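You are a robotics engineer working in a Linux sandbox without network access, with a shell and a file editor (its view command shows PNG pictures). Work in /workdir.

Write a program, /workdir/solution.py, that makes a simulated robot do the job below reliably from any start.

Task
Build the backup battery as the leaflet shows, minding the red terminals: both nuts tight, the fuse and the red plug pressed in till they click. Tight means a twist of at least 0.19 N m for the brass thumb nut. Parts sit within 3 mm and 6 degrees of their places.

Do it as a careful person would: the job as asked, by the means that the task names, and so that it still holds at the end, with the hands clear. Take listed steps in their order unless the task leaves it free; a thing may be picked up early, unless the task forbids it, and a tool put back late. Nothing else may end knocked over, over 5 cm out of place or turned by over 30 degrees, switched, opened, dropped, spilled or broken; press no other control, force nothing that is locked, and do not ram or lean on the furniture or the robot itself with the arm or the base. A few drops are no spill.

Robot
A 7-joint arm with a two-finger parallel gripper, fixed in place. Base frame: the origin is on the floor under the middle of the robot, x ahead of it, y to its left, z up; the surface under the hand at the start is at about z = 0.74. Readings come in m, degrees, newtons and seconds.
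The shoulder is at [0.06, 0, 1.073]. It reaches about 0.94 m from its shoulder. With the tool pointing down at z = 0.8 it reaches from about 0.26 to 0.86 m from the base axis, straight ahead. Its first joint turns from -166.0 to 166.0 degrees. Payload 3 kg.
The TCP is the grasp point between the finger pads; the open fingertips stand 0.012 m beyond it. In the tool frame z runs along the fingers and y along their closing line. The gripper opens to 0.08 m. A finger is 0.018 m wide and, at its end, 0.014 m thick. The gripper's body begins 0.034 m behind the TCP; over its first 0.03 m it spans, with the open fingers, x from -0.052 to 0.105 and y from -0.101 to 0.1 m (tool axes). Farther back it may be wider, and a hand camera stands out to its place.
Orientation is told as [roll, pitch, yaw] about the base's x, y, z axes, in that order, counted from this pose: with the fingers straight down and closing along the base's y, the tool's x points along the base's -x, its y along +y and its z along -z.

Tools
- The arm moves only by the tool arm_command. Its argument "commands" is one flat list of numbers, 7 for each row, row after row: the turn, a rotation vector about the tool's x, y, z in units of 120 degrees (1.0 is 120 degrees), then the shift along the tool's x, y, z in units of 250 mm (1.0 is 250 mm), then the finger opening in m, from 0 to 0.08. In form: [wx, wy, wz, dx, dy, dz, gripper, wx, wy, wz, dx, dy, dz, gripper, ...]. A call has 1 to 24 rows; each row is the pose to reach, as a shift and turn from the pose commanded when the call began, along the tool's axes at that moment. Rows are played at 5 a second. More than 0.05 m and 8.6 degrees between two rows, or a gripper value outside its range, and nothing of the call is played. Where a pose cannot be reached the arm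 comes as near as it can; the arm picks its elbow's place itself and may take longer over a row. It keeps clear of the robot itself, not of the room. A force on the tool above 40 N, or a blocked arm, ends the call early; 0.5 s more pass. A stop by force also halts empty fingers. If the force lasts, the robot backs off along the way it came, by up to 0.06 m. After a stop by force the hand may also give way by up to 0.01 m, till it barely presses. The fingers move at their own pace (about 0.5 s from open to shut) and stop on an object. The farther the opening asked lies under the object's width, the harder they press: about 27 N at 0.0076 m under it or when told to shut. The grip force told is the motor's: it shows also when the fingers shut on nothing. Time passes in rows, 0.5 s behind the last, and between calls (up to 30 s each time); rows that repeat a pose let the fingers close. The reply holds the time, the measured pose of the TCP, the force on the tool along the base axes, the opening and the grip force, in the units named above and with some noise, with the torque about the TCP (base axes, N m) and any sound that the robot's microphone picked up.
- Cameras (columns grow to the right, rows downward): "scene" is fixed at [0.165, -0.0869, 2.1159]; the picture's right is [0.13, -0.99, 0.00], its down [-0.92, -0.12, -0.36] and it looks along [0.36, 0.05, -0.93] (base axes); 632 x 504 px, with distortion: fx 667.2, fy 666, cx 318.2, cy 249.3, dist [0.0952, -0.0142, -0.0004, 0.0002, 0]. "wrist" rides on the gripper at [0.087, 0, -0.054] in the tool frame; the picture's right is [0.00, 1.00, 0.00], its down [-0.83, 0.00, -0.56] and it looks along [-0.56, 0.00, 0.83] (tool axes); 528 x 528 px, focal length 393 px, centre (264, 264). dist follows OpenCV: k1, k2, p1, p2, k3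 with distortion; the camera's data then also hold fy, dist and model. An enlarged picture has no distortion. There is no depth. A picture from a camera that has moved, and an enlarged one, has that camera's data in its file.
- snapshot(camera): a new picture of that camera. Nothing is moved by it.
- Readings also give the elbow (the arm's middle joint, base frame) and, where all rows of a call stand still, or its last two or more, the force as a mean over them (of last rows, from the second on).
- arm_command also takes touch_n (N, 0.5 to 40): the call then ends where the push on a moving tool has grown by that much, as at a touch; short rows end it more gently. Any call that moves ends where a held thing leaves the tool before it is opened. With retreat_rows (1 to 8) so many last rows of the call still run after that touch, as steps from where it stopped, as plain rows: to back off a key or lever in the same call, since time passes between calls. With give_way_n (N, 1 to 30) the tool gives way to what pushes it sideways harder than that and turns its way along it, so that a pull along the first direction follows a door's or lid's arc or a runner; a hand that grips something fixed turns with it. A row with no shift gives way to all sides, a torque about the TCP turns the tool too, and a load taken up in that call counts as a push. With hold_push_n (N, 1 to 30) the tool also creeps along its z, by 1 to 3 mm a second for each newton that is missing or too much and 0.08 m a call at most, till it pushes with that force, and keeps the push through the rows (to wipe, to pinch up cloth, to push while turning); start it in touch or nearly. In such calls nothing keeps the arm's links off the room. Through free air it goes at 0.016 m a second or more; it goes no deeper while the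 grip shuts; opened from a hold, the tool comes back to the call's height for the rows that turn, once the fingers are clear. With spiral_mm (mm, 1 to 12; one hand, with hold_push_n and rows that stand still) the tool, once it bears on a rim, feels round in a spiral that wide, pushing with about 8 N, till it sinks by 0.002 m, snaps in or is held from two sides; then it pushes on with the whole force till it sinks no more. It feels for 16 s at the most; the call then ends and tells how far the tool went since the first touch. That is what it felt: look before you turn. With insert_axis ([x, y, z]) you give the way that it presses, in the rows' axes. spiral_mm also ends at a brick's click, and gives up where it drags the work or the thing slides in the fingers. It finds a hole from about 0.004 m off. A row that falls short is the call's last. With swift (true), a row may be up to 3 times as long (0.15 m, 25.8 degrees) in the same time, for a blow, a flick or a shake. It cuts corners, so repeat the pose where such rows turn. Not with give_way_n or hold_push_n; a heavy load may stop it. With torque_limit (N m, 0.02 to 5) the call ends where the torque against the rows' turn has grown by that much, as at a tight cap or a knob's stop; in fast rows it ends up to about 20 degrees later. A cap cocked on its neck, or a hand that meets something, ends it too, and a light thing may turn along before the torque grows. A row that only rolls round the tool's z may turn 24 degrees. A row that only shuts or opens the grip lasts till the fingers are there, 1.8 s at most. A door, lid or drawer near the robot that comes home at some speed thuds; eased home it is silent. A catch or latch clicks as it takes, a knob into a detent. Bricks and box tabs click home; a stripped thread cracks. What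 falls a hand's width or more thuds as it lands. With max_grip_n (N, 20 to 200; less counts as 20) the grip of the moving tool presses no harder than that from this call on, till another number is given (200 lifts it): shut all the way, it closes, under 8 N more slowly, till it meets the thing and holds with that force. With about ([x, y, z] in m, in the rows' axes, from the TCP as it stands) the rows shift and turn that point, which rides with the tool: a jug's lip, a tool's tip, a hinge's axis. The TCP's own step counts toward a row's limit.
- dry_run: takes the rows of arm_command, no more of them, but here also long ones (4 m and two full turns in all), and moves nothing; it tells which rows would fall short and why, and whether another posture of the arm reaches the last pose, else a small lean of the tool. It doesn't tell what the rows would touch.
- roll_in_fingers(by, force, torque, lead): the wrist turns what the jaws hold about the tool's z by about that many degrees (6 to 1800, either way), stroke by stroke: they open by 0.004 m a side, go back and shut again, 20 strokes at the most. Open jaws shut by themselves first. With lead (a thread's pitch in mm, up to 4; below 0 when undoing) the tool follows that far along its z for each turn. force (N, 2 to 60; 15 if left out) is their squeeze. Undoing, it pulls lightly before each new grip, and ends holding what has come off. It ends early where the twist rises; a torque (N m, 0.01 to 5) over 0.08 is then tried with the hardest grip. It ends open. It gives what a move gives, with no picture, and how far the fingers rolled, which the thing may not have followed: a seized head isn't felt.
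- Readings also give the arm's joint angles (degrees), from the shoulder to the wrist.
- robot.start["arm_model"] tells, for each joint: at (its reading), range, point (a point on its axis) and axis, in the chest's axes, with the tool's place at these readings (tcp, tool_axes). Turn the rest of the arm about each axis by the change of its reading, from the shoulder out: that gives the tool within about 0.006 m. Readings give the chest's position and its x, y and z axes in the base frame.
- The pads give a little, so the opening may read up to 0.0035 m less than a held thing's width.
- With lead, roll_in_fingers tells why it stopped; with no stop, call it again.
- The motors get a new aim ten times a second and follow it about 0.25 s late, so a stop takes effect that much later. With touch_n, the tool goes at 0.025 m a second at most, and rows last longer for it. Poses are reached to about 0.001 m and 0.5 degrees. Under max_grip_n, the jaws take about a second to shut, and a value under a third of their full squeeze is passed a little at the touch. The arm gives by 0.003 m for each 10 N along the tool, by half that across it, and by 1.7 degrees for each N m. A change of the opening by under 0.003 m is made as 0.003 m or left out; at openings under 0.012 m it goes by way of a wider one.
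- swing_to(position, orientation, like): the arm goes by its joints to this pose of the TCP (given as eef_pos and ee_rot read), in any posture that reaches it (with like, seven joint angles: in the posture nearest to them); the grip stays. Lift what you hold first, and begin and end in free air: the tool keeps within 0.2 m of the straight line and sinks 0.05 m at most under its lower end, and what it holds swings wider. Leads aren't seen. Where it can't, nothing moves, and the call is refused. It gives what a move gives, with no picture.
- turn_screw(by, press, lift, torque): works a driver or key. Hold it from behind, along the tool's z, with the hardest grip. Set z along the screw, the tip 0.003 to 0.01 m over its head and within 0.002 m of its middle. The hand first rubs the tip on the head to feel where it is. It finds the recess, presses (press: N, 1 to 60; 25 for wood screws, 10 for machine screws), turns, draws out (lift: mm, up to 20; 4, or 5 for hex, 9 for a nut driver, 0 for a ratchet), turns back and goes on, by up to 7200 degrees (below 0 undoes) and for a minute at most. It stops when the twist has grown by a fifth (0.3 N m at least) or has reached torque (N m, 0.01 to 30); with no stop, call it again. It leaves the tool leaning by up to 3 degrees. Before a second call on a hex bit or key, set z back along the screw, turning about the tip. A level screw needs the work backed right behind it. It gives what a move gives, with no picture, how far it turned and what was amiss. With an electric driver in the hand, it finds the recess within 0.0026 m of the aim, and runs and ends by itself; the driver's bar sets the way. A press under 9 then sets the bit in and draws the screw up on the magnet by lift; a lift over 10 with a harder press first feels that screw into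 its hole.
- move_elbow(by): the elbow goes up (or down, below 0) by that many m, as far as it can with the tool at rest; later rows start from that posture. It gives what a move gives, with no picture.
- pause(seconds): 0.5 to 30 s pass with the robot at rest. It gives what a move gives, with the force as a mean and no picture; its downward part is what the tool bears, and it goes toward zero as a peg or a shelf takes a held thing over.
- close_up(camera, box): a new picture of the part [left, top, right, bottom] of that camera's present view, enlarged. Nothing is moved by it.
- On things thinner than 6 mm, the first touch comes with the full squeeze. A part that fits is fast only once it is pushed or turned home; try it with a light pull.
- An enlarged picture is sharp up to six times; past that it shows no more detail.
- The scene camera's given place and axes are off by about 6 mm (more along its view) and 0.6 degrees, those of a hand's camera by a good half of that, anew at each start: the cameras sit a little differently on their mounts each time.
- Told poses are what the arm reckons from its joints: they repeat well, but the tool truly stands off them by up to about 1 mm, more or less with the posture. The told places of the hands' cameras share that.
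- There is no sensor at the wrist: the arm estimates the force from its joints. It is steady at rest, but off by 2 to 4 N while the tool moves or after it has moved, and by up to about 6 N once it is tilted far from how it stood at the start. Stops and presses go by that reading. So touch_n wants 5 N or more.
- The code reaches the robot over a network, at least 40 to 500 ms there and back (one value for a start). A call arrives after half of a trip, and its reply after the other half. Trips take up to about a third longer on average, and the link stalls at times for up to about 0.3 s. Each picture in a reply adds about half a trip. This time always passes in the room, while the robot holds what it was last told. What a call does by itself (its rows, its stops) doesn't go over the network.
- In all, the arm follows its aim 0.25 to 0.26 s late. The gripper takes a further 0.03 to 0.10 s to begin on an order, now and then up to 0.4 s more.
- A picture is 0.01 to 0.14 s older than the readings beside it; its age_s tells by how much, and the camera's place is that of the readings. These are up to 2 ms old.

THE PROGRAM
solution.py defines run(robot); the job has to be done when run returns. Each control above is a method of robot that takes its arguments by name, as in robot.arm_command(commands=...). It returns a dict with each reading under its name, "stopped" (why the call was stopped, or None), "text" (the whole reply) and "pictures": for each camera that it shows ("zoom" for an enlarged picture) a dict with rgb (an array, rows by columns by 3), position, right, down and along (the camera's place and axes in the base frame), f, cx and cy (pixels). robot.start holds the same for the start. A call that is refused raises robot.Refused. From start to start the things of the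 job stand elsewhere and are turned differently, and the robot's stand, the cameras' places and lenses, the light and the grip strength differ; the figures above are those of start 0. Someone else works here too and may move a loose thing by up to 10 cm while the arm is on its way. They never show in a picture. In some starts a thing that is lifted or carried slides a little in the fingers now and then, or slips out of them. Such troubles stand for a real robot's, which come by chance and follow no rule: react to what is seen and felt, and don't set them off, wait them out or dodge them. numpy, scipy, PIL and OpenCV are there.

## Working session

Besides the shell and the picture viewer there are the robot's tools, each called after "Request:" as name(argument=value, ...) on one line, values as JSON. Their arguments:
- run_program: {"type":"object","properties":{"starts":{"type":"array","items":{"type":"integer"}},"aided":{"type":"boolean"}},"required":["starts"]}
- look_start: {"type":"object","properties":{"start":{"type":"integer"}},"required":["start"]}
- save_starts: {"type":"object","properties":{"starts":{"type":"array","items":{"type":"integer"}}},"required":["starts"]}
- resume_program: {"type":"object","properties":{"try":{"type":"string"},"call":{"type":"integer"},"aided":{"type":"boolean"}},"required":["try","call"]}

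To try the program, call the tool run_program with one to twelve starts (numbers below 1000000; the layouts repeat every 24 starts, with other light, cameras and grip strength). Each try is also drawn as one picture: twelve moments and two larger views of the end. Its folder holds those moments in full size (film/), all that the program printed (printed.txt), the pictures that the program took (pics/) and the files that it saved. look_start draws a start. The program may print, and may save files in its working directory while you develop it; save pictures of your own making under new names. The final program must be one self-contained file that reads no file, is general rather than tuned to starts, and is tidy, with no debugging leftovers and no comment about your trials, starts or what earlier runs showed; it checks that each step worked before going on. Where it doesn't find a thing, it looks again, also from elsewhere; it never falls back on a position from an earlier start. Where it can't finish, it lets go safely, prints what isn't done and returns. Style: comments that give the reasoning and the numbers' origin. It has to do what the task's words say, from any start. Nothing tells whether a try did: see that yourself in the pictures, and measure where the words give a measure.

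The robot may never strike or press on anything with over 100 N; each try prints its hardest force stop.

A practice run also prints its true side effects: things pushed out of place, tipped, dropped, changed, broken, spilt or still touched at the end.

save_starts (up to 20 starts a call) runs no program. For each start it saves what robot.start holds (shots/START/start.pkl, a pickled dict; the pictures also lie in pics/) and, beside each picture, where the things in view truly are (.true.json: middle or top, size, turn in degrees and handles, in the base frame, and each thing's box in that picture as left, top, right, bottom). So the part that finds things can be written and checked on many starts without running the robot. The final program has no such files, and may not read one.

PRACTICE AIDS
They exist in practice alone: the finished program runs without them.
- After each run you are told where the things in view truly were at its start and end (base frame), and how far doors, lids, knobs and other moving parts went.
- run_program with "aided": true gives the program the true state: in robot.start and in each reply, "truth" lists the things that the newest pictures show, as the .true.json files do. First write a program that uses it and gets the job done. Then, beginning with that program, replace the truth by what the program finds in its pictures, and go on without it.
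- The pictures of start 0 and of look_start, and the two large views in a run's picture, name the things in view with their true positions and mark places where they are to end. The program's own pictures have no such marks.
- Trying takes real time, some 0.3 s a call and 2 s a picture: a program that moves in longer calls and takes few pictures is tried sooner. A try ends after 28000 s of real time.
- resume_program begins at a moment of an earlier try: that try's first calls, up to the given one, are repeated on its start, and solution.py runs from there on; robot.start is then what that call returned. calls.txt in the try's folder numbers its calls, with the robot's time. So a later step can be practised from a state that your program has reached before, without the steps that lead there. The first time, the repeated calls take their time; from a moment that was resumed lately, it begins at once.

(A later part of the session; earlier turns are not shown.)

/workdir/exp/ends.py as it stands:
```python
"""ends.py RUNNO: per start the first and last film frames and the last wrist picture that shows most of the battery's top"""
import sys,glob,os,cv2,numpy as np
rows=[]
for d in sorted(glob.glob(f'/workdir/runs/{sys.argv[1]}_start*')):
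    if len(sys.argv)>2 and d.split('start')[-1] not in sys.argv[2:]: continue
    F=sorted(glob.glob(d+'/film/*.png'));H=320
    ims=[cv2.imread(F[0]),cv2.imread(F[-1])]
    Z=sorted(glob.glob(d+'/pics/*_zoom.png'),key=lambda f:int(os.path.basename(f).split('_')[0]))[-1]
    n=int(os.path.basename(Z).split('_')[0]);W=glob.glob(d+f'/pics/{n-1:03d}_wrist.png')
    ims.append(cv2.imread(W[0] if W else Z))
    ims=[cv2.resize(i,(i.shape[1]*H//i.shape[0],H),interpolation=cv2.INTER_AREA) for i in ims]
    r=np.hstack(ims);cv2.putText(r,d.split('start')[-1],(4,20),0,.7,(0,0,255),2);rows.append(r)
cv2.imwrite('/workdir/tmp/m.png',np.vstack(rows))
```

```bash
cd /workdir && cat src/j_job.py
```

```text
# ---------------------------------------------------------------- the job

class Job:
    TRIES = 30  # grips and setbacks for one part
    # Where a part is aimed at, try after try (mm): the seats leave 0.5 to 1 mm a side, and chamfers as much again.
    AIMS = [(0, 0), (0, 0), (0.9, 0), (-0.9, 0), (0, 1.1), (0, -1.1), (0, 2), (0, -2)]

    def __init__(self, robot):
        self.arm = Arm(robot)
        self.bench = Bench(self.arm)
        self.planner = Planner(self.bench)
        self.done = 0  # the number of the last seat whose step is finished
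        self.stuck = 0  # how many times running there has been no plan
        self.foresight = 6  # how many more times, at the most, the parts that come after the lid are seen to before it
        self.slid = np.zeros(3)  # how far the battery has been slid to make room
        self.goal = self.arm.T  # the tool pose at which a part is to be taken or left next

    # ---- taking and leaving

    def approach(self, part, grip):
        """Hover over the place where the part is to be gripped."""
        self.goal = part.T @ grip.poses[0]
        posture = Station(self.bench, part, part.T, grip).postures[0]
        self.arm.set_jaws(max(grip.widths[0] + 14 * MM, 0.05))
        self.bench.travel(pose(p=way_up(self.goal) * HOVER) @ self.goal, posture)

    def descend(self, part, grip):
        """Go down to the part from the hovering place, with the jaws as wide as there is room for."""
        arm, bench = self.arm, self.bench
        tool, width = part.T @ grip.poses[0], grip.widths[0]
        if np.isinf(Station(bench, part, part.T, grip, room=0.5 * MM).costs[0]) or gap(arm.T, tool)[1] > 20:
            raise Setback(f"the {part.name} lies otherwise than it seemed")
        way = way_up(tool)
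        openings = [ajar(width) + extra * MM * bool(width) for extra in (0, 3, 6, 10)]
        gaps = [clearance(tool, hand(o), bench.things, way * HOVER, 3 * MM)[0] for o in openings]
        arm.set_jaws(max(o for o, g in zip(openings, gaps) if g >= gaps[0] - 0.1 * MM))
        bench.go(pose(p=way * 0.04) @ tool)
        if part not in bench.trusted and not bench.outlined(part, bench.look(part.corners, wide=False)):
            bench.trusted.append(part)
            part.views = []
            bench.go(pose(p=way * HOVER) @ tool)
            raise Setback(f"the {part.name} seems to have been moved")
        part.tried.append(grip.poses[0])
        if not (arm.feel(pose(p=way * 0.006) @ tool) and arm.feel(tool)):
            arm.move(pose(p=way * HOVER) @ tool)
            bench.recover(part)
            bench.review(part.middle)
            raise Setback(f"the fingers met something on the way to the {part.name}")
        return tool

    def seize(self, part, grip):
        arm, width = self.arm, grip.widths[0]
        tool = self.descend(part, grip)
        if part.corners[:, 2].max() < TABLE + 6 * MM:  # for a thin part the fingers bear on the table with some 3 N
            arm.move(shift(z=-min(finger.lift for finger in fingers(tool, width)) - 1 * MM) @ tool)
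        arm.roll([0] * 2, [min(arm.asked, ajar(width - 2 * MM))] * 2)  # with little run-up the pads meet it gently
        arm.set_jaws(0)
        if not max(0.5 * MM, 0.5 * width - 2 * MM) < arm.opening < width + 2 * MM:
            part.fumbles += 1
            self.unhand(max(width, arm.opening))
            self.bench.recover(part)
            raise Setback(f"the grip on the {part.name} failed")
        return tool

    def unhand(self, width, back=0.0):
        """Open, and go up; but first back along the fingers by so much."""
        arm = self.arm
        arm.set_jaws(ajar(width))
        tool, way = arm.aim @ shift(z=-back), way_up(arm.aim)
        arm.feel(*[tool] * bool(back), pose(p=way * 0.025) @ tool)
        arm.move(pose(p=way * HOVER) @ tool)  # as far as the arm reaches

    def take(self, part, grip):
        arm, bench = self.arm, self.bench
        self.approach(part, grip)
        bench.inspect(part)
        tool = self.seize(part, grip)
        bench.hold(part, inv(grip.poses[0]), min(grip.widths[0], arm.opening + 2 * MM))
        arm.feel(shift(z=0.02) @ tool)
        bench.check_hold()
        bench.go(pose(p=way_up(tool) * HOVER) @ tool)
        bench.sight_load(bench.look(bench.load().corners, wide=False))
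        slid, swivel = gap(inv(bench.in_hand), grip.poses[0])
        if slid > 13 * MM and swivel < 12:  # the 18 mm pads have next to no hold left, so it isn't carried off
            drop = (part.T - tool @ bench.in_hand)[2, 3]
            arm.feel(shift(z=drop + 0.02) @ tool, shift(z=drop) @ tool)  # back the way it came, out of a slot maybe
            self.let_go()
            raise Setback(f"the {part.name} has slid almost out of the fingers")

    def bear_down(self, part, grip):
        """Set the fingertips down, so that they press with some 6 N."""
        tool = self.descend(part, grip)
        self.arm.feel(shift(z=-0.01) @ tool, force=8)
        self.arm.move(shift(z=-1.5 * MM) @ self.arm.T)
        return tool

    def shove(self, part, grip, way):
        """Move a part over the table with the shut fingertips."""
        arm, bench = self.arm, self.bench
        self.approach(part, grip)
        bench.inspect(part)
        tool = self.bear_down(part, grip)
        arm.feel(shift(*way) @ arm.aim, force=20)
        gone = (arm.T - tool)[:3, 3] * (1, 1, 0)
        part.T = shift(*gone) @ part.T
        arm.feel(shift(*gone - 4 * MM * unit(way)) @ tool)
        self.unhand(0)
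        arm.set_jaws(0.06)
        bench.recover(part)

    def slide(self, grip, way):
        """Slide the battery over the table. It lags some 6 mm behind the hand, as arm and grip give."""
        arm, bench, frame, lag = self.arm, self.bench, self.bench.built[0], 6 * MM * unit(way)
        self.approach(frame, grip)
        views = bench.look()
        bench.check_around(views[0])
        bench.sight_battery(views)
        bench.trusted.append(frame)
        tool, before = self.seize(frame, grip), frame.middle
        arm.feel(shift(*way + lag) @ tool, force=25)
        bench.shift_battery(shift(*(arm.T - tool)[:2, 3] - lag[:2]) @ frame.T)
        self.unhand(grip.widths[0], back=0.04)  # out from under the lid's end
        if bench.sight_battery(bench.look()) < 0.35:  # it may have lagged and turned
            bench.recover(frame)
        self.slid += (frame.middle - before) * (1, 1, 0)

    def look_ahead(self):
        """With its lid on, the battery is harder to slide and to reach over. So now is the time to slide it, if it
        stands too far off for the upright hand or bars the way to a later part. Returns a plan to fetch such a part."""
        planner, barred = self.planner, self.planner.barred(self.bench.loose("nut", "fuse", "plug"))

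        def enough():
            return all(map(planner.within_grasp, barred)) and all(planner.stance(seat) for seat in SEATS if seat.stop)

        for part in barred:
            self.bench.recover(part)
        slide = not enough() and planner.make_room(enough, (0.035, 0.05))
        if slide:
            self.slide(*slide)
        plan = planner.removal(planner.barred(barred))
        if not (slide or plan):
            self.foresight = 0
            self.slide_back()
        return plan

    def slide_back(self):
        """Nothing may end over 5 cm out of its place; 4 cm leave some for what the nuts' strokes drag."""
        for rest in (0.015, 0.028) * 3:
            way = rest * unit(self.slid) - self.slid
            grip = np.linalg.norm(self.slid) > 0.04 and self.planner.slide_grip(way)
            try:
                if grip:
                    self.slide(grip, way)
            except Setback as setback:
                print(f"the battery: {setback}")

    def draw(self, aid, goal):
        """Draw a wooden aid toward the goal; it clings to the fingertips better than to the table."""
        arm, bench, plan = self.arm, self.bench, self.planner.drawing(aid, goal)
        if not plan:
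            raise Setback("the hand has no room")
        grip, goal = plan
        self.approach(aid, grip)
        settle(aid, bench.look(aid.corners), bench.things, STANDING, (4, 2, 1))
        self.bear_down(aid, grip)
        hold = inv(aid.T) @ arm.aim
        arm.feel(goal @ hold, force=20)
        aid.T = arm.aim @ inv(hold)
        bench.go(shift(z=4 * MM) @ arm.T)
        self.unhand(grip.widths[0])

    def let_go(self):
        self.bench.check_hold()
        part = self.bench.release()
        self.unhand(self.bench.width)
        return part

    def carry_to(self, station):
        """Bring the load over the station and see that, as it is held by then, the hand has room there."""
        bench = self.bench
        self.goal = station.T @ inv(bench.in_hand)
        bench.travel(shift(z=station.rise) @ self.goal, station.postures[0])
        views = bench.look(np.vstack([bench.load().corners, bench.held.at(station.T).corners]))
        bench.sight_load(views)
        bench.check_around(views[0])
        if not self.planner.recheck(station):
            raise Setback(f"the {bench.held.name} has shifted in the fingers")
        return views

    def put_down(self, station):
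        arm, bench = self.arm, self.bench
        self.carry_to(station)
        bench.go(shift(z=0.035) @ station.T @ inv(bench.in_hand))
        if station.in_holder:
            return self.stand_up(station)
        if arm.feel(shift(z=0.004) @ station.T @ inv(bench.in_hand)):
            arm.feel(station.T @ inv(bench.in_hand))
        part = self.let_go()
        if gap(station.T, station.rest.T)[1] > 1:
            bench.recover(part)

    def set_aside(self):
        """Lower the load onto a bare spot till it or the fingers touch, however it may be held."""
        arm, bench = self.arm, self.bench
        turns = np.array([rz(yaw) @ DOWN for yaw in range(0, 360, 45)])
        tools = self.planner.bare_spots(bench.held)[0] @ pose(turns, 0.15 * UP)
        postures, reached = arm.kin.postures(tools)
        k = (np.abs(postures - arm.q).max(1) + 1000 * ~reached).argmin()
        bench.travel(tools[k], postures[k])
        arm.feel(shift(z=(TIP + 2) * MM - 0.15) @ tools[k])
        return self.let_go()

    def stand_up(self, station):
        """From just over the holder, drop the load into its slot."""
        arm, bench, holder = self.arm, self.bench, self.bench.named("holder")[0]
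        local, sunk = inv(holder.T) @ station.T, inv(holder.T) @ station.rest.T

        def tool(up):
            return shift(z=up) @ holder.T @ local @ inv(bench.in_hand)

        for up in (0.014, 0.009):
            views = bench.look(np.vstack([bench.load().corners, holder.corners]))
            bench.sight_load(views)
            if bench.sight_holder(views) < 0.3:
                bench.go(tool(HOVER))
                bench.recover(holder)
                raise Setback("the holder isn't where it was")
            arm.feel(tool(up))
        arm.feel(tool(0))
        bench.check_hold()
        if (arm.T - tool(0))[2, 3] > 3 * MM:
            bench.go(tool(HOVER))
            raise Setback("it won't go into the holder")
        self.let_go().T = holder.T @ sunk

    # ---- putting a part in

    def insert(self, station):
        """Lower the load into its seat and let go. Returns the part, or None if it won't go in."""
        arm, bench, seat = self.arm, self.bench, station.seat
        stop = max(station.stop, seat.stop)

        def goal(up, x=0.0, y=0.0):
            return nearest_twin(seat.name, seat_pose(seat, bench.built) @ shift(x, y, up), station.T)

        def tool(*place):
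            return goal(*place) @ inv(bench.in_hand)

        def lower(*places):
            """Tells whether the tool came within 2.5 mm of the last place's height."""
            arm.feel(*(tool(*place) for place in places))
            bench.check_hold()
            return (arm.T - tool(*places[-1]))[2, 3] < 2.5 * MM

        def sight():
            views = bench.look(np.vstack([bench.load().corners, bench.held.at(goal(seat.gate)).corners]))
            bench.sight_load(views)
            bench.sight_battery(views, seat.on)
            if seat.name == "nut":
                bench.sight_stud(views, seat)

        if bench.sight_battery(self.carry_to(station), seat.on) < 0.2:
            bench.recover(bench.built[0])
            raise Setback("the battery isn't where it was")
        past = (PILLAR_TOP - FLOOR - 10) * MM
        by_pillar = [(past + 0.06, seat.aside), (past, seat.aside), (past - 0.03, seat.aside / 3)]
        arm.snapped = False
        if lower(*by_pillar * bool(seat.aside), (seat.gate + 0.012,)):
            for x, y in np.array(self.AIMS) * MM:
                sight()
                for _ in range(4):  # the arm lands better after a move than it corrects at rest
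                    lower((seat.gate + 0.005, x, y))
                    lower((seat.gate + 0.0015, x, y))
                    if np.linalg.norm((bench.load().T - goal(0, x, y))[:2, 3]) < 0.3 * MM:
                        break
                if (lower((max(seat.gate - 0.005, stop), x, y))
                        and (seat.gate < 0.02 or lower((stop + 0.005,))) and lower((stop,))):
                    if seat.gate < 0.02:  # a small part may have swivelled in the fingers instead of going in
                        bench.sight_load(bench.look(bench.load().corners, wide=False))
                    if self.sits(bench.load(), seat, stop):
                        if station.stop < stop or seat is SEATS[-1] and arm.T[2, 2] < -0.9:
                            self.push_home(arm.aim, stop + 2 * MM)
                        part = self.let_go()
                        part.T = shift(z=seat.stop - stop) @ part.T
                        return part
                bench.go(shift(z=max(0, (goal(seat.gate + 0.008) - bench.load().T)[2, 3])) @ arm.T)
        bench.go(shift(z=(goal(station.rise + stop) - bench.load().T)[2, 3]) @ arm.T)

    def sits(self, part, seat, stop=0.0):
        """Whether the part is in its seat, or at most stop over it, within the task's 3 mm and 6 degrees. The small
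        parts on the lid are seen up to 3.5 mm too high; a nut or a fuse that isn't fast stands 6 mm higher still."""
        local = inv(seat_pose(seat, self.bench.built)) @ part.T
        skew = gap(np.eye(4), nearest_twin(part.name, local, np.eye(4)))[1]
        x, y, z = apply(local, part.shape.centre) - apply(nearest_twin(part.name, np.eye(4), local), part.shape.centre)
        return np.hypot(x, y) < 2.8 * MM and -3 * MM < z < stop + (4.4 if seat.stop else 2.8) * MM and skew < 5

    def verify(self, part, seat, stop=0.0):
        """See that the part sits, from where the hand is or else from other sides."""
        bench, views, left, axes = self.bench, [], part.T, self.bench.built[0].T[:3, :3]
        # A divider shows little but its tab, whose close edges would as well suit a leaning one. Yet between
        # two cells it has only 0.5 mm a side to lean, turn or shift in.
        play = np.array((1, 0.1, 0.1, 0.3, 1, 1) if part.name == "divider" else (1,) * 6)

        def fit(start):
            part.T = start
            return adjust([part], views, bench.things, (2, 1), play * (2, 2, 2, 1.5, 1.5, 2), axes), part.T

        for attempt in range(3):
            if attempt:
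                bench.vantage(part.middle, 0.22, views)
            views = bench.look(part.corners)
            starts = [left, nearest_twin(part.name, shift(z=stop) @ seat_pose(seat, bench.built), left)]
            part.T = max(map(fit, starts), key=lambda result: result[0])[1]
            bench.sight_battery(views, seat.on)
            edges = adjust([part], views, bench.things, (1, 0.5), play, axes)
            bench.paint(views, part)
            orient(part, views)
            if edges > 0.4 and bench.shows(part, views)[0] > 0.1 and self.sits(part, seat, stop):
                part.T = nearest_twin(part.name, part.T, seat_pose(seat, bench.built))
                return True
        part.T = left
        return False

    def choose(self, seat):
        """A plan for the next grip. Empty if, for want of one, something else was done that may help."""
        bench, planner = self.bench, self.planner
        planner.patient = self.stuck < 4
        while seat.name == "lid" and self.foresight:
            self.foresight -= 1
            plan = self.look_ahead()
            if plan:
                return plan
        parts, into_frame = bench.loose(seat.name), inv(bench.built[0].T)
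        # One that has fallen onto the battery would be in the way of the others.
        astray = [part for part in parts if (np.abs(apply(into_frame, part.middle)[:2]) < (0.09, 0.045)).all()]
        plan = astray and planner.plan(astray, seat) or planner.plan(parts, seat)
        self.stuck = 0 if plan else self.stuck + 1
        if self.stuck % 5 == 1 or not parts:  # something may have been seen wrongly
            bench.reconsider(parts)
            return ()
        return plan or planner.clearing(parts, seat) or self.rearrange(parts, seat)

    def rearrange(self, parts, seat):
        """Push a part to where it can be gripped; where that can't be done or hasn't helped, slide the battery."""
        planner = self.planner
        push = planner.seat_open(parts[0], seat) and planner.shoving(parts)
        slide = (self.stuck > 3 or not push) and planner.make_room(
            lambda: planner.workable(parts, seat) and planner.plan(parts, seat))
        if slide:
            self.slide(*slide)
        elif push:
            self.shove(*push)
        else:
            raise Setback("the hand has no room")

    def place(self, seat):
        """Get a part into the seat, by way of the table where no one grip does for both ends of the way."""
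        bench, planner = self.bench, self.planner
        station, doubts, bumps = None, 0, [self.arm.bumps]
        for _ in range(self.TRIES):
            try:
                if self.arm.bumps > bumps[-1]:  # something isn't as it was thought to be
                    bumps.append(self.arm.bumps)
                    if len(bumps) > 4:
                        break
                    bench.review(self.arm.T[:3, 3] * (1, 1, 0) + (TABLE + 0.04) * UP)
                if not bench.held:
                    for part in bench.loose(seat.name):  # one that has turned out to be in stays in
                        if self.sits(part, seat, seat.stop) and self.verify(part, seat, seat.stop):
                            return part
                    plan = self.choose(seat)
                    if not plan:
                        continue
                    part, grip, station = plan
                    self.take(part, grip)
                    doubts = int(grip.costs[0] >= Grips.MAKESHIFT)
                if bench.load_edges < 0.3:  # there is no telling how it is held
                    station, doubts = None, doubts + 1
                station = station and planner.recheck(station) or planner.replan(seat, doubts)
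                if not station:
                    bench.recover(self.set_aside())
                    continue
                if not station.seat:
                    self.put_down(station)
                    continue
                part = self.insert(station)
                doubts += 1
                if not part:
                    bench.mishaps.append(self.goal)  # after so many aims it counts twice
                    raise Setback("it won't go in")
                if not self.verify(part, station.seat, seat.stop):
                    bench.recover(part)
                    raise Setback("it doesn't sit right")
                if station.seat is seat:
                    return part
            except Setback as setback:
                print(f"{seat.label}: {setback}")
                bench.mishaps.append(self.goal)
                station = None
        raise Setback(f"{seat.label} isn't in its place")

    # ---- making a part fast

    def hover_over(self, seat, opening):
        """Go over the seat with the tool upright. Returns the tool's axes where it closes along the frame's y."""
        planner = self.planner
        slide = not planner.stance(seat) and planner.make_room(lambda: planner.stance(seat))
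        if slide:
            self.slide(*slide)
        if not planner.stance(seat):
            raise Setback("the hand can't stand upright over it")
        R, tool, posture = planner.stance(seat)
        self.arm.set_jaws(opening)
        self.bench.travel(tool, posture)
        return R

    def screw(self, nut, seat):
        """Run the nut down and tighten it. The strokes keep within 35 degrees of the frame's y, where the
        fingers clear the sockets, and their tips stay 8 mm over the nut's foot, above the terminals' caps."""
        arm, bench = self.arm, self.bench
        free, high, low = 30 * MM, (8 + TIP) * MM, (3 + TIP) * MM

        def tool(angle, height):
            return pose(rz(angle) @ R, nut.T[:3, 3] + height * UP)

        def sight():
            """Follow the nut, and the battery that the strokes drag along. Returns the way left to go."""
            views, before = bench.look(nut.corners, wide=False), nut.T
            if adjust([nut], views, bench.things, (3, 1.5, 0.8, 0.5), (0.5, 0.5, 0.01, 1.5, 1.5, 3)) < 0.35:
                nut.T = before
                raise Setback("the nut can't be made out")
            after, nut.T = nut.T, before
            bench.shift_battery(shift(*(after - before)[:2, 3]) @ bench.built[0].T)
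            nut.T = after
            return (nut.T - seat_pose(seat, bench.built))[2, 3]

        R = self.hover_over(seat, free)
        bench.sight_battery(bench.look(nut.corners))
        left, stalls = sight(), 0
        if not (arm.feel(tool(35, high + 0.012)) and arm.feel(tool(35, high))):
            raise Setback("the fingers met something on the way to the nut")
        # The nut's height is seen up to 3.5 mm wrong, but its changes to 0.3 mm. So it is turned, 1.2 mm at a
        # time, till it stops sinking: twice over if it still seems high. One that hasn't caught stands 6 mm up.
        while not stalls or left > 2.2 * MM * stalls:
            for _ in range(6):
                # Rows of 23 degrees, and a rest at each end because the arm lags behind the jaws.
                bench.go(tool(35, high))
                if stalls:  # the thread may not have caught: bear on it with some 5 N
                    arm.set_jaws(0)
                    arm.move(tool(35, high - 1.5 * MM))
                if not arm.roll([0, 0, 23, 46, 70, 70, 70, 70, 46, 23, 0], [0] * 7 + [free] * 4):
                    raise Setback(f"a stroke was stopped: {arm.state['stopped']}")
                nut.T = shift(z=-LEAD * MM * 70 / 360) @ nut.T
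            before, left = left, sight()
            stalls = stalls + 1 if before - left < 0.35 * MM else 0
            if stalls > 2:
                raise Setback("the nut doesn't run down")
        # The pads hold best with the whole knurl between them; that low, they have to keep to the side
        # away from the cap. The twist is felt to about 0.1 N m only, so it has to pass 0.22 N m in six of
        # eight strokes, and each of them goes on till the pads slip: at 0.25 N m for a 25 N grip, more for a harder.
        start, tight = 30 * (seat.T[0, 3] < 0), []
        while sum(tight[-8:]) < 6:
            if len(tight) == 40:
                raise Setback("the nut doesn't get tight")
            bench.go(tool(start, high))
            if len(tight) % 4 == 0:
                sight()
            arm.feel(tool(start, low))
            arm.set_jaws(0)
            tight.append(not arm.roll(range(5, 31, 5), torque_limit=0.22))
            if tight[-1]:
                arm.roll(np.linspace(0, gap(arm.T, tool(start - 30, low))[1], 5)[1:])
            arm.set_jaws(free)
        arm.feel(shift(z=0.025) @ arm.aim)

    def push_home(self, tool, travel):
        """Push down from the tool pose, 1.5 mm (5 N) more at a time, till the catch is heard. Catches take
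        25 N at the most, so one that has borne 31 N in silence was home already. Returns the way gone."""
        arm, unloaded = self.arm, self.arm.state["wrist_force"][2]
        for depth in np.arange(0, 20, 1.5) * MM:
            moved = arm.play(arm.aim, [shift(z=-depth) @ tool])
            gone = (tool - arm.T)[2, 3]
            if not moved or arm.snapped or gone > travel or arm.state["wrist_force"][2] - unloaded > 31:
                break
        arm.play(arm.aim, [shift(z=1 * MM - gone) @ tool])
        return gone

    def press(self, part, seat):
        """Press the part home with the shut fingertips."""
        arm = self.arm
        R = self.hover_over(seat, 0)
        tool = pose(R, part.T[:3, 3] + (part.shape.corners[:, 2].max() + TIP * MM) * UP)
        arm.feel(shift(z=0.012) @ tool)
        arm.feel(shift(z=0.003) @ tool)
        part.T = shift(z=-self.push_home(tool, 0.012)) @ part.T
        self.bench.go(shift(z=0.05) @ tool)
        arm.set_jaws(0.05)

    def fasten(self, part, seat):
        for _ in range(4):
            try:
                if part.name == "nut":
                    self.screw(part, seat)
                elif not self.arm.snapped:
                    self.press(part, seat)
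                if self.verify(part, seat):
                    return
                self.arm.snapped = False
            except Setback as setback:
                print(f"{seat.label}: {setback}")
                self.arm.set_jaws(0.032)
                self.arm.move(shift(z=0.04) @ self.arm.T)
        raise Setback(f"{seat.label} isn't fast")

    # ---- from first to last

    def build(self):
        self.bench.survey()
        homes = {aid.name: aid.T for aid in self.bench.loose(*AIDS)}
        for seat in SEATS[self.done + 1:]:
            part = self.place(seat)
            self.bench.built.append(part)
            if seat.stop:
                self.fasten(part, seat)
            self.done += 1
            self.slide_back()
        self.tidy_up(homes)

    def astray(self, aid, home):
        """Look at the aid. Returns the pose it has to go back to, if it is near the task's 5 cm or 30 degrees off."""
        self.bench.recover(aid)
        home = min(home, home @ pose(rz(180)), key=lambda T: gap(T, aid.T)[1])  # its ends look alike
        return home if np.greater(gap(home, aid.T), (0.04, 24)).any() else None

    def tidy_up(self, homes):
        """The wooden aids are light: a part that falls, or is taken off one, may push it aside. One that
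        is drawn back may nudge another, so they are all looked at till none is astray."""
        for tries_left in range(4, -1, -1):
            amiss = []
            for aid in self.bench.loose(*homes):
                try:
                    home = self.astray(aid, homes[aid.name])
                    if home is not None:
                        amiss.append(aid.name)
                        if tries_left:
                            self.draw(aid, home)
                except Setback as setback:
                    print(f"the {aid.name}: {setback}")
            if not amiss:
                return
        raise Setback(f"the {' and the '.join(amiss)} couldn't be put back")

    def withdraw(self):
        """Put down what is still held, if need be right where it is, and take the hand away."""
        arm, bench = self.arm, self.bench
        try:
            if bench.held:
                self.set_aside()
        except Setback:
            if bench.held:
                arm.feel(shift(z=-bench.load().lift) @ arm.T)
                self.let_go()
        arm.move(*bench.loft(arm.T, arm.q, 0.28)[:2])


def run(robot):
    job = Job(robot)
    for stage in (job.build, job.withdraw):
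        try:
            stage()
        except (Setback, LookupError, ValueError) as trouble:  # the last two: a fit or a plan with nothing to go on
            print(f"Given up: {trouble}.")
    missing = [seat.label for seat in SEATS[job.done + 1:]]
    print(f"Not done: {', '.join(missing)}." if missing else "The battery is built.")
```

```bash
cd /workdir && python3 exp/ends.py 064 && ls -la tmp/m.png
```

```text
-rw-r--r-- 1 agent agent 2807989 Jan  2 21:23 tmp/m.png
```

View /workdir/tmp/m.png

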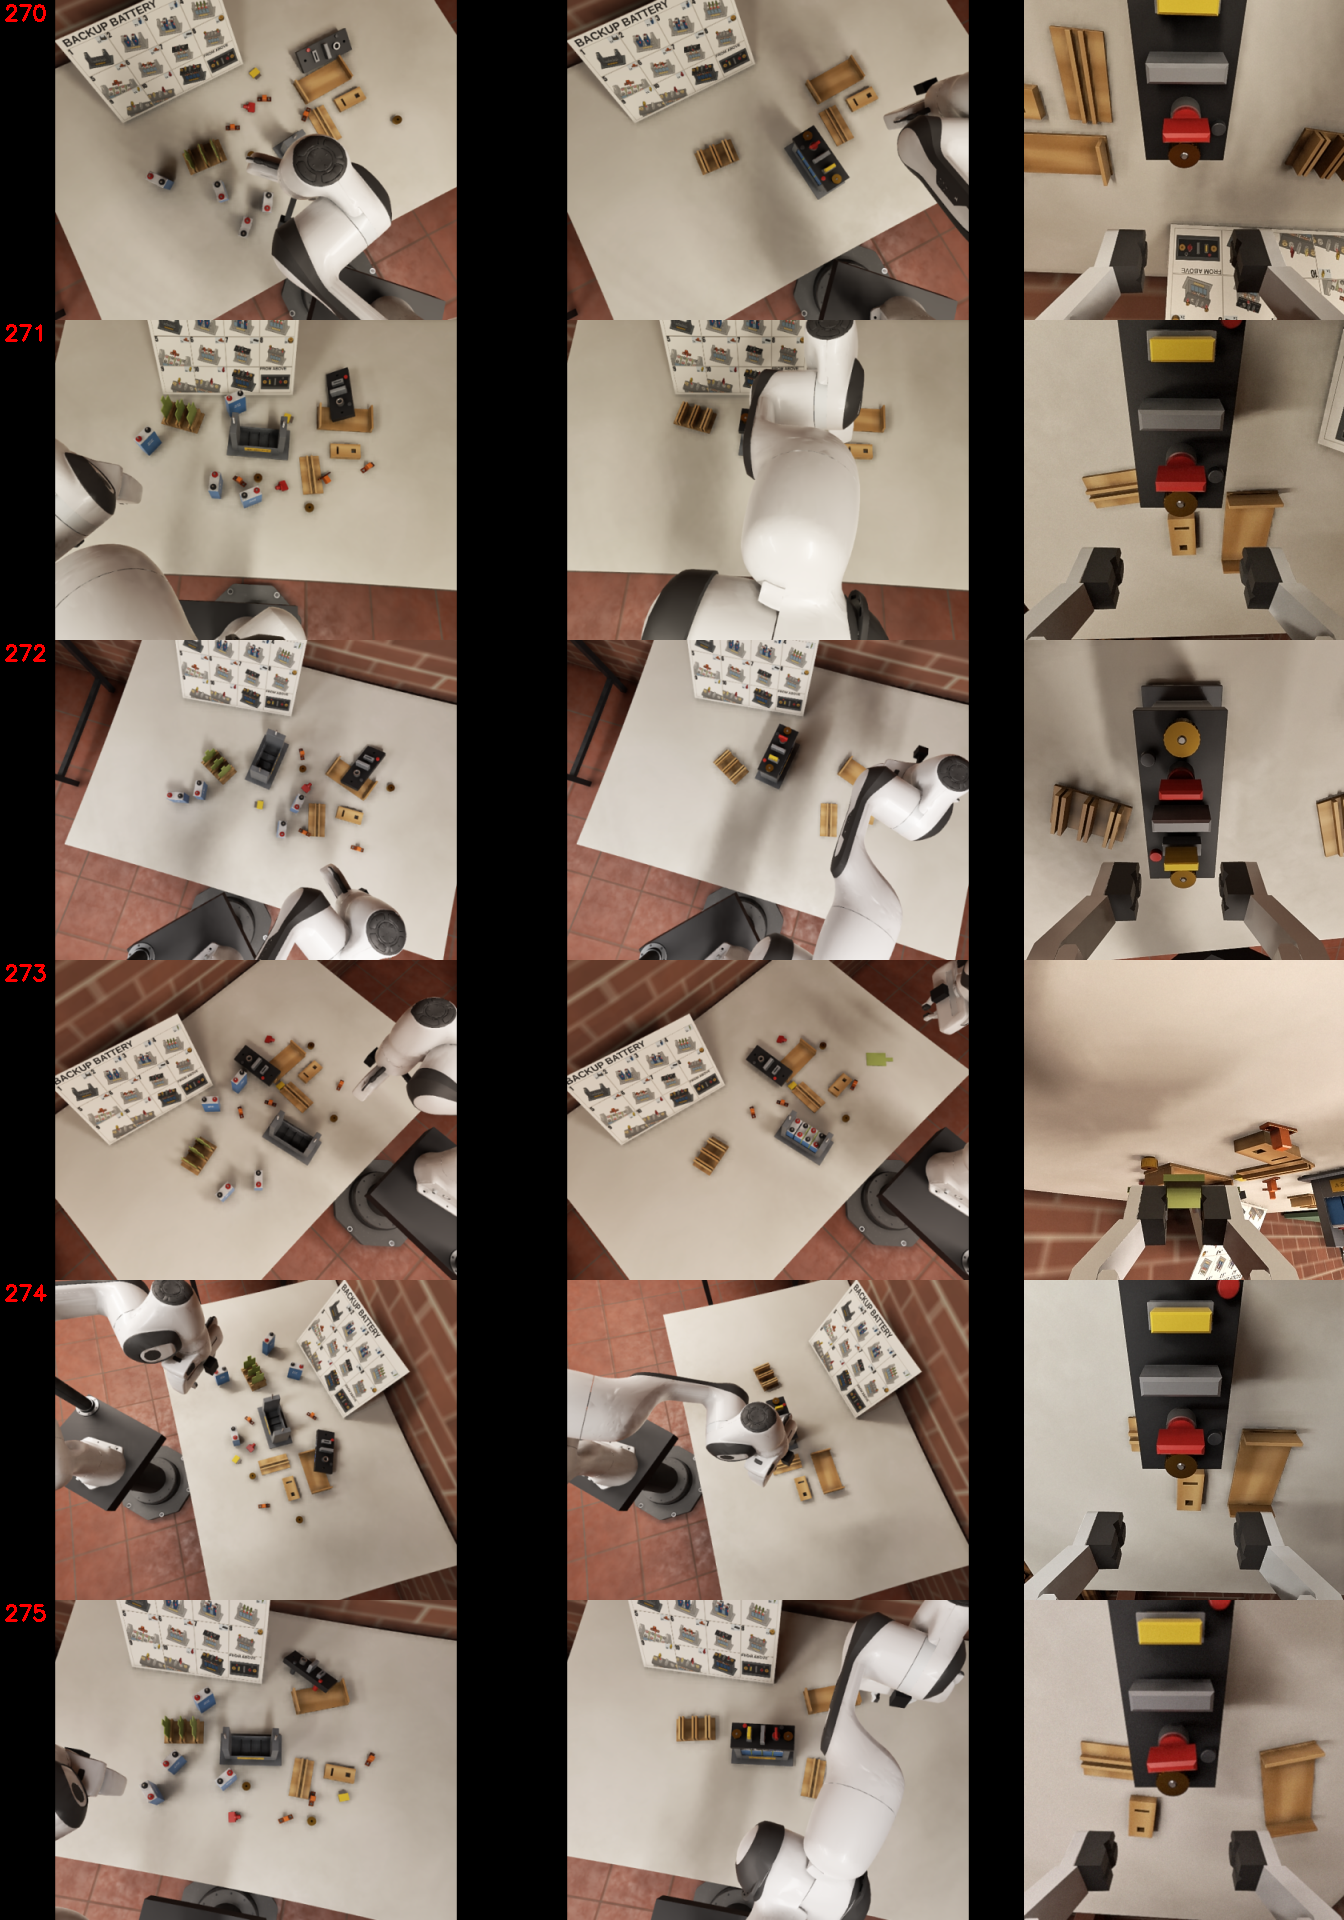

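Request:
run_program(starts=[276])

```text
start 276: the program ran to its end; ended at 1438 s after 1047 calls; force stops 0; side effects: none; picture: runs/065_start276/film.png
truly, at the start (base frame, m): battery frame middle [0.536, 0.589, 0.821], turned 39.0 degrees; blue battery cell middle [0.482, 0.399, 0.79], turned -64.0 degrees; blue battery cell middle [0.345, 0.544, 0.79], turned 70.0 degrees; blue battery cell middle [0.288, 0.8, 0.79], turned -87.0 degrees; blue battery cell middle [0.182, 0.703, 0.79], turned -31.0 degrees; green cell divider middle [0.259, 0.675, 0.796], turned -33.0 degrees; orange cell link middle [0.805, 0.313, 0.753], turned 84.0 degrees; green cell divider middle [0.295, 0.652, 0.796], turned -33.0 degrees; orange cell link middle [0.33, 0.432, 0.753], turned -32.0 degrees; green cell divider middle [0.326, 0.631, 0.796], turned -33.0 degrees; orange cell link middle [0.729, 0.233, 0.753], turned 98.0 degrees; black battery lid middle [0.741, 0.559, 0.764], turned -63.0 degrees; brass thumb nut middle [0.527, 0.152, 0.748], turned 105.0 degrees; brass thumb nut middle [0.456, 0.29, 0.748], turned 53.0 degrees; yellow fuse middle [0.565, 0.484, 0.744], turned 43.0 degrees; red isolator plug middle [0.643, 0.217, 0.749], turned -97.0 degrees
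truly, at the end (base frame, m): battery frame middle [0.512, 0.564, 0.821], turned 39.0 degrees; black battery lid middle [0.513, 0.564, 0.878], turned 39.0 degrees; brass thumb nut middle [0.458, 0.521, 0.893], turned -108.0 degrees; brass thumb nut middle [0.566, 0.607, 0.893], turned -137.0 degrees; yellow fuse middle [0.486, 0.541, 0.903], turned -141.0 degrees; red isolator plug middle [0.542, 0.586, 0.906], turned -141.0 degrees; link board middle [0.594, 0.368, 0.747], turned -45.0 degrees; fuse block middle [0.696, 0.315, 0.748], turned -45.0 degrees; lid rest middle [0.735, 0.417, 0.756], turned -45.0 degrees
the lid: the lid lies otherwise than it seemed
the right nut: a fuse lies 0.000 m from where it was
The battery is built.
```

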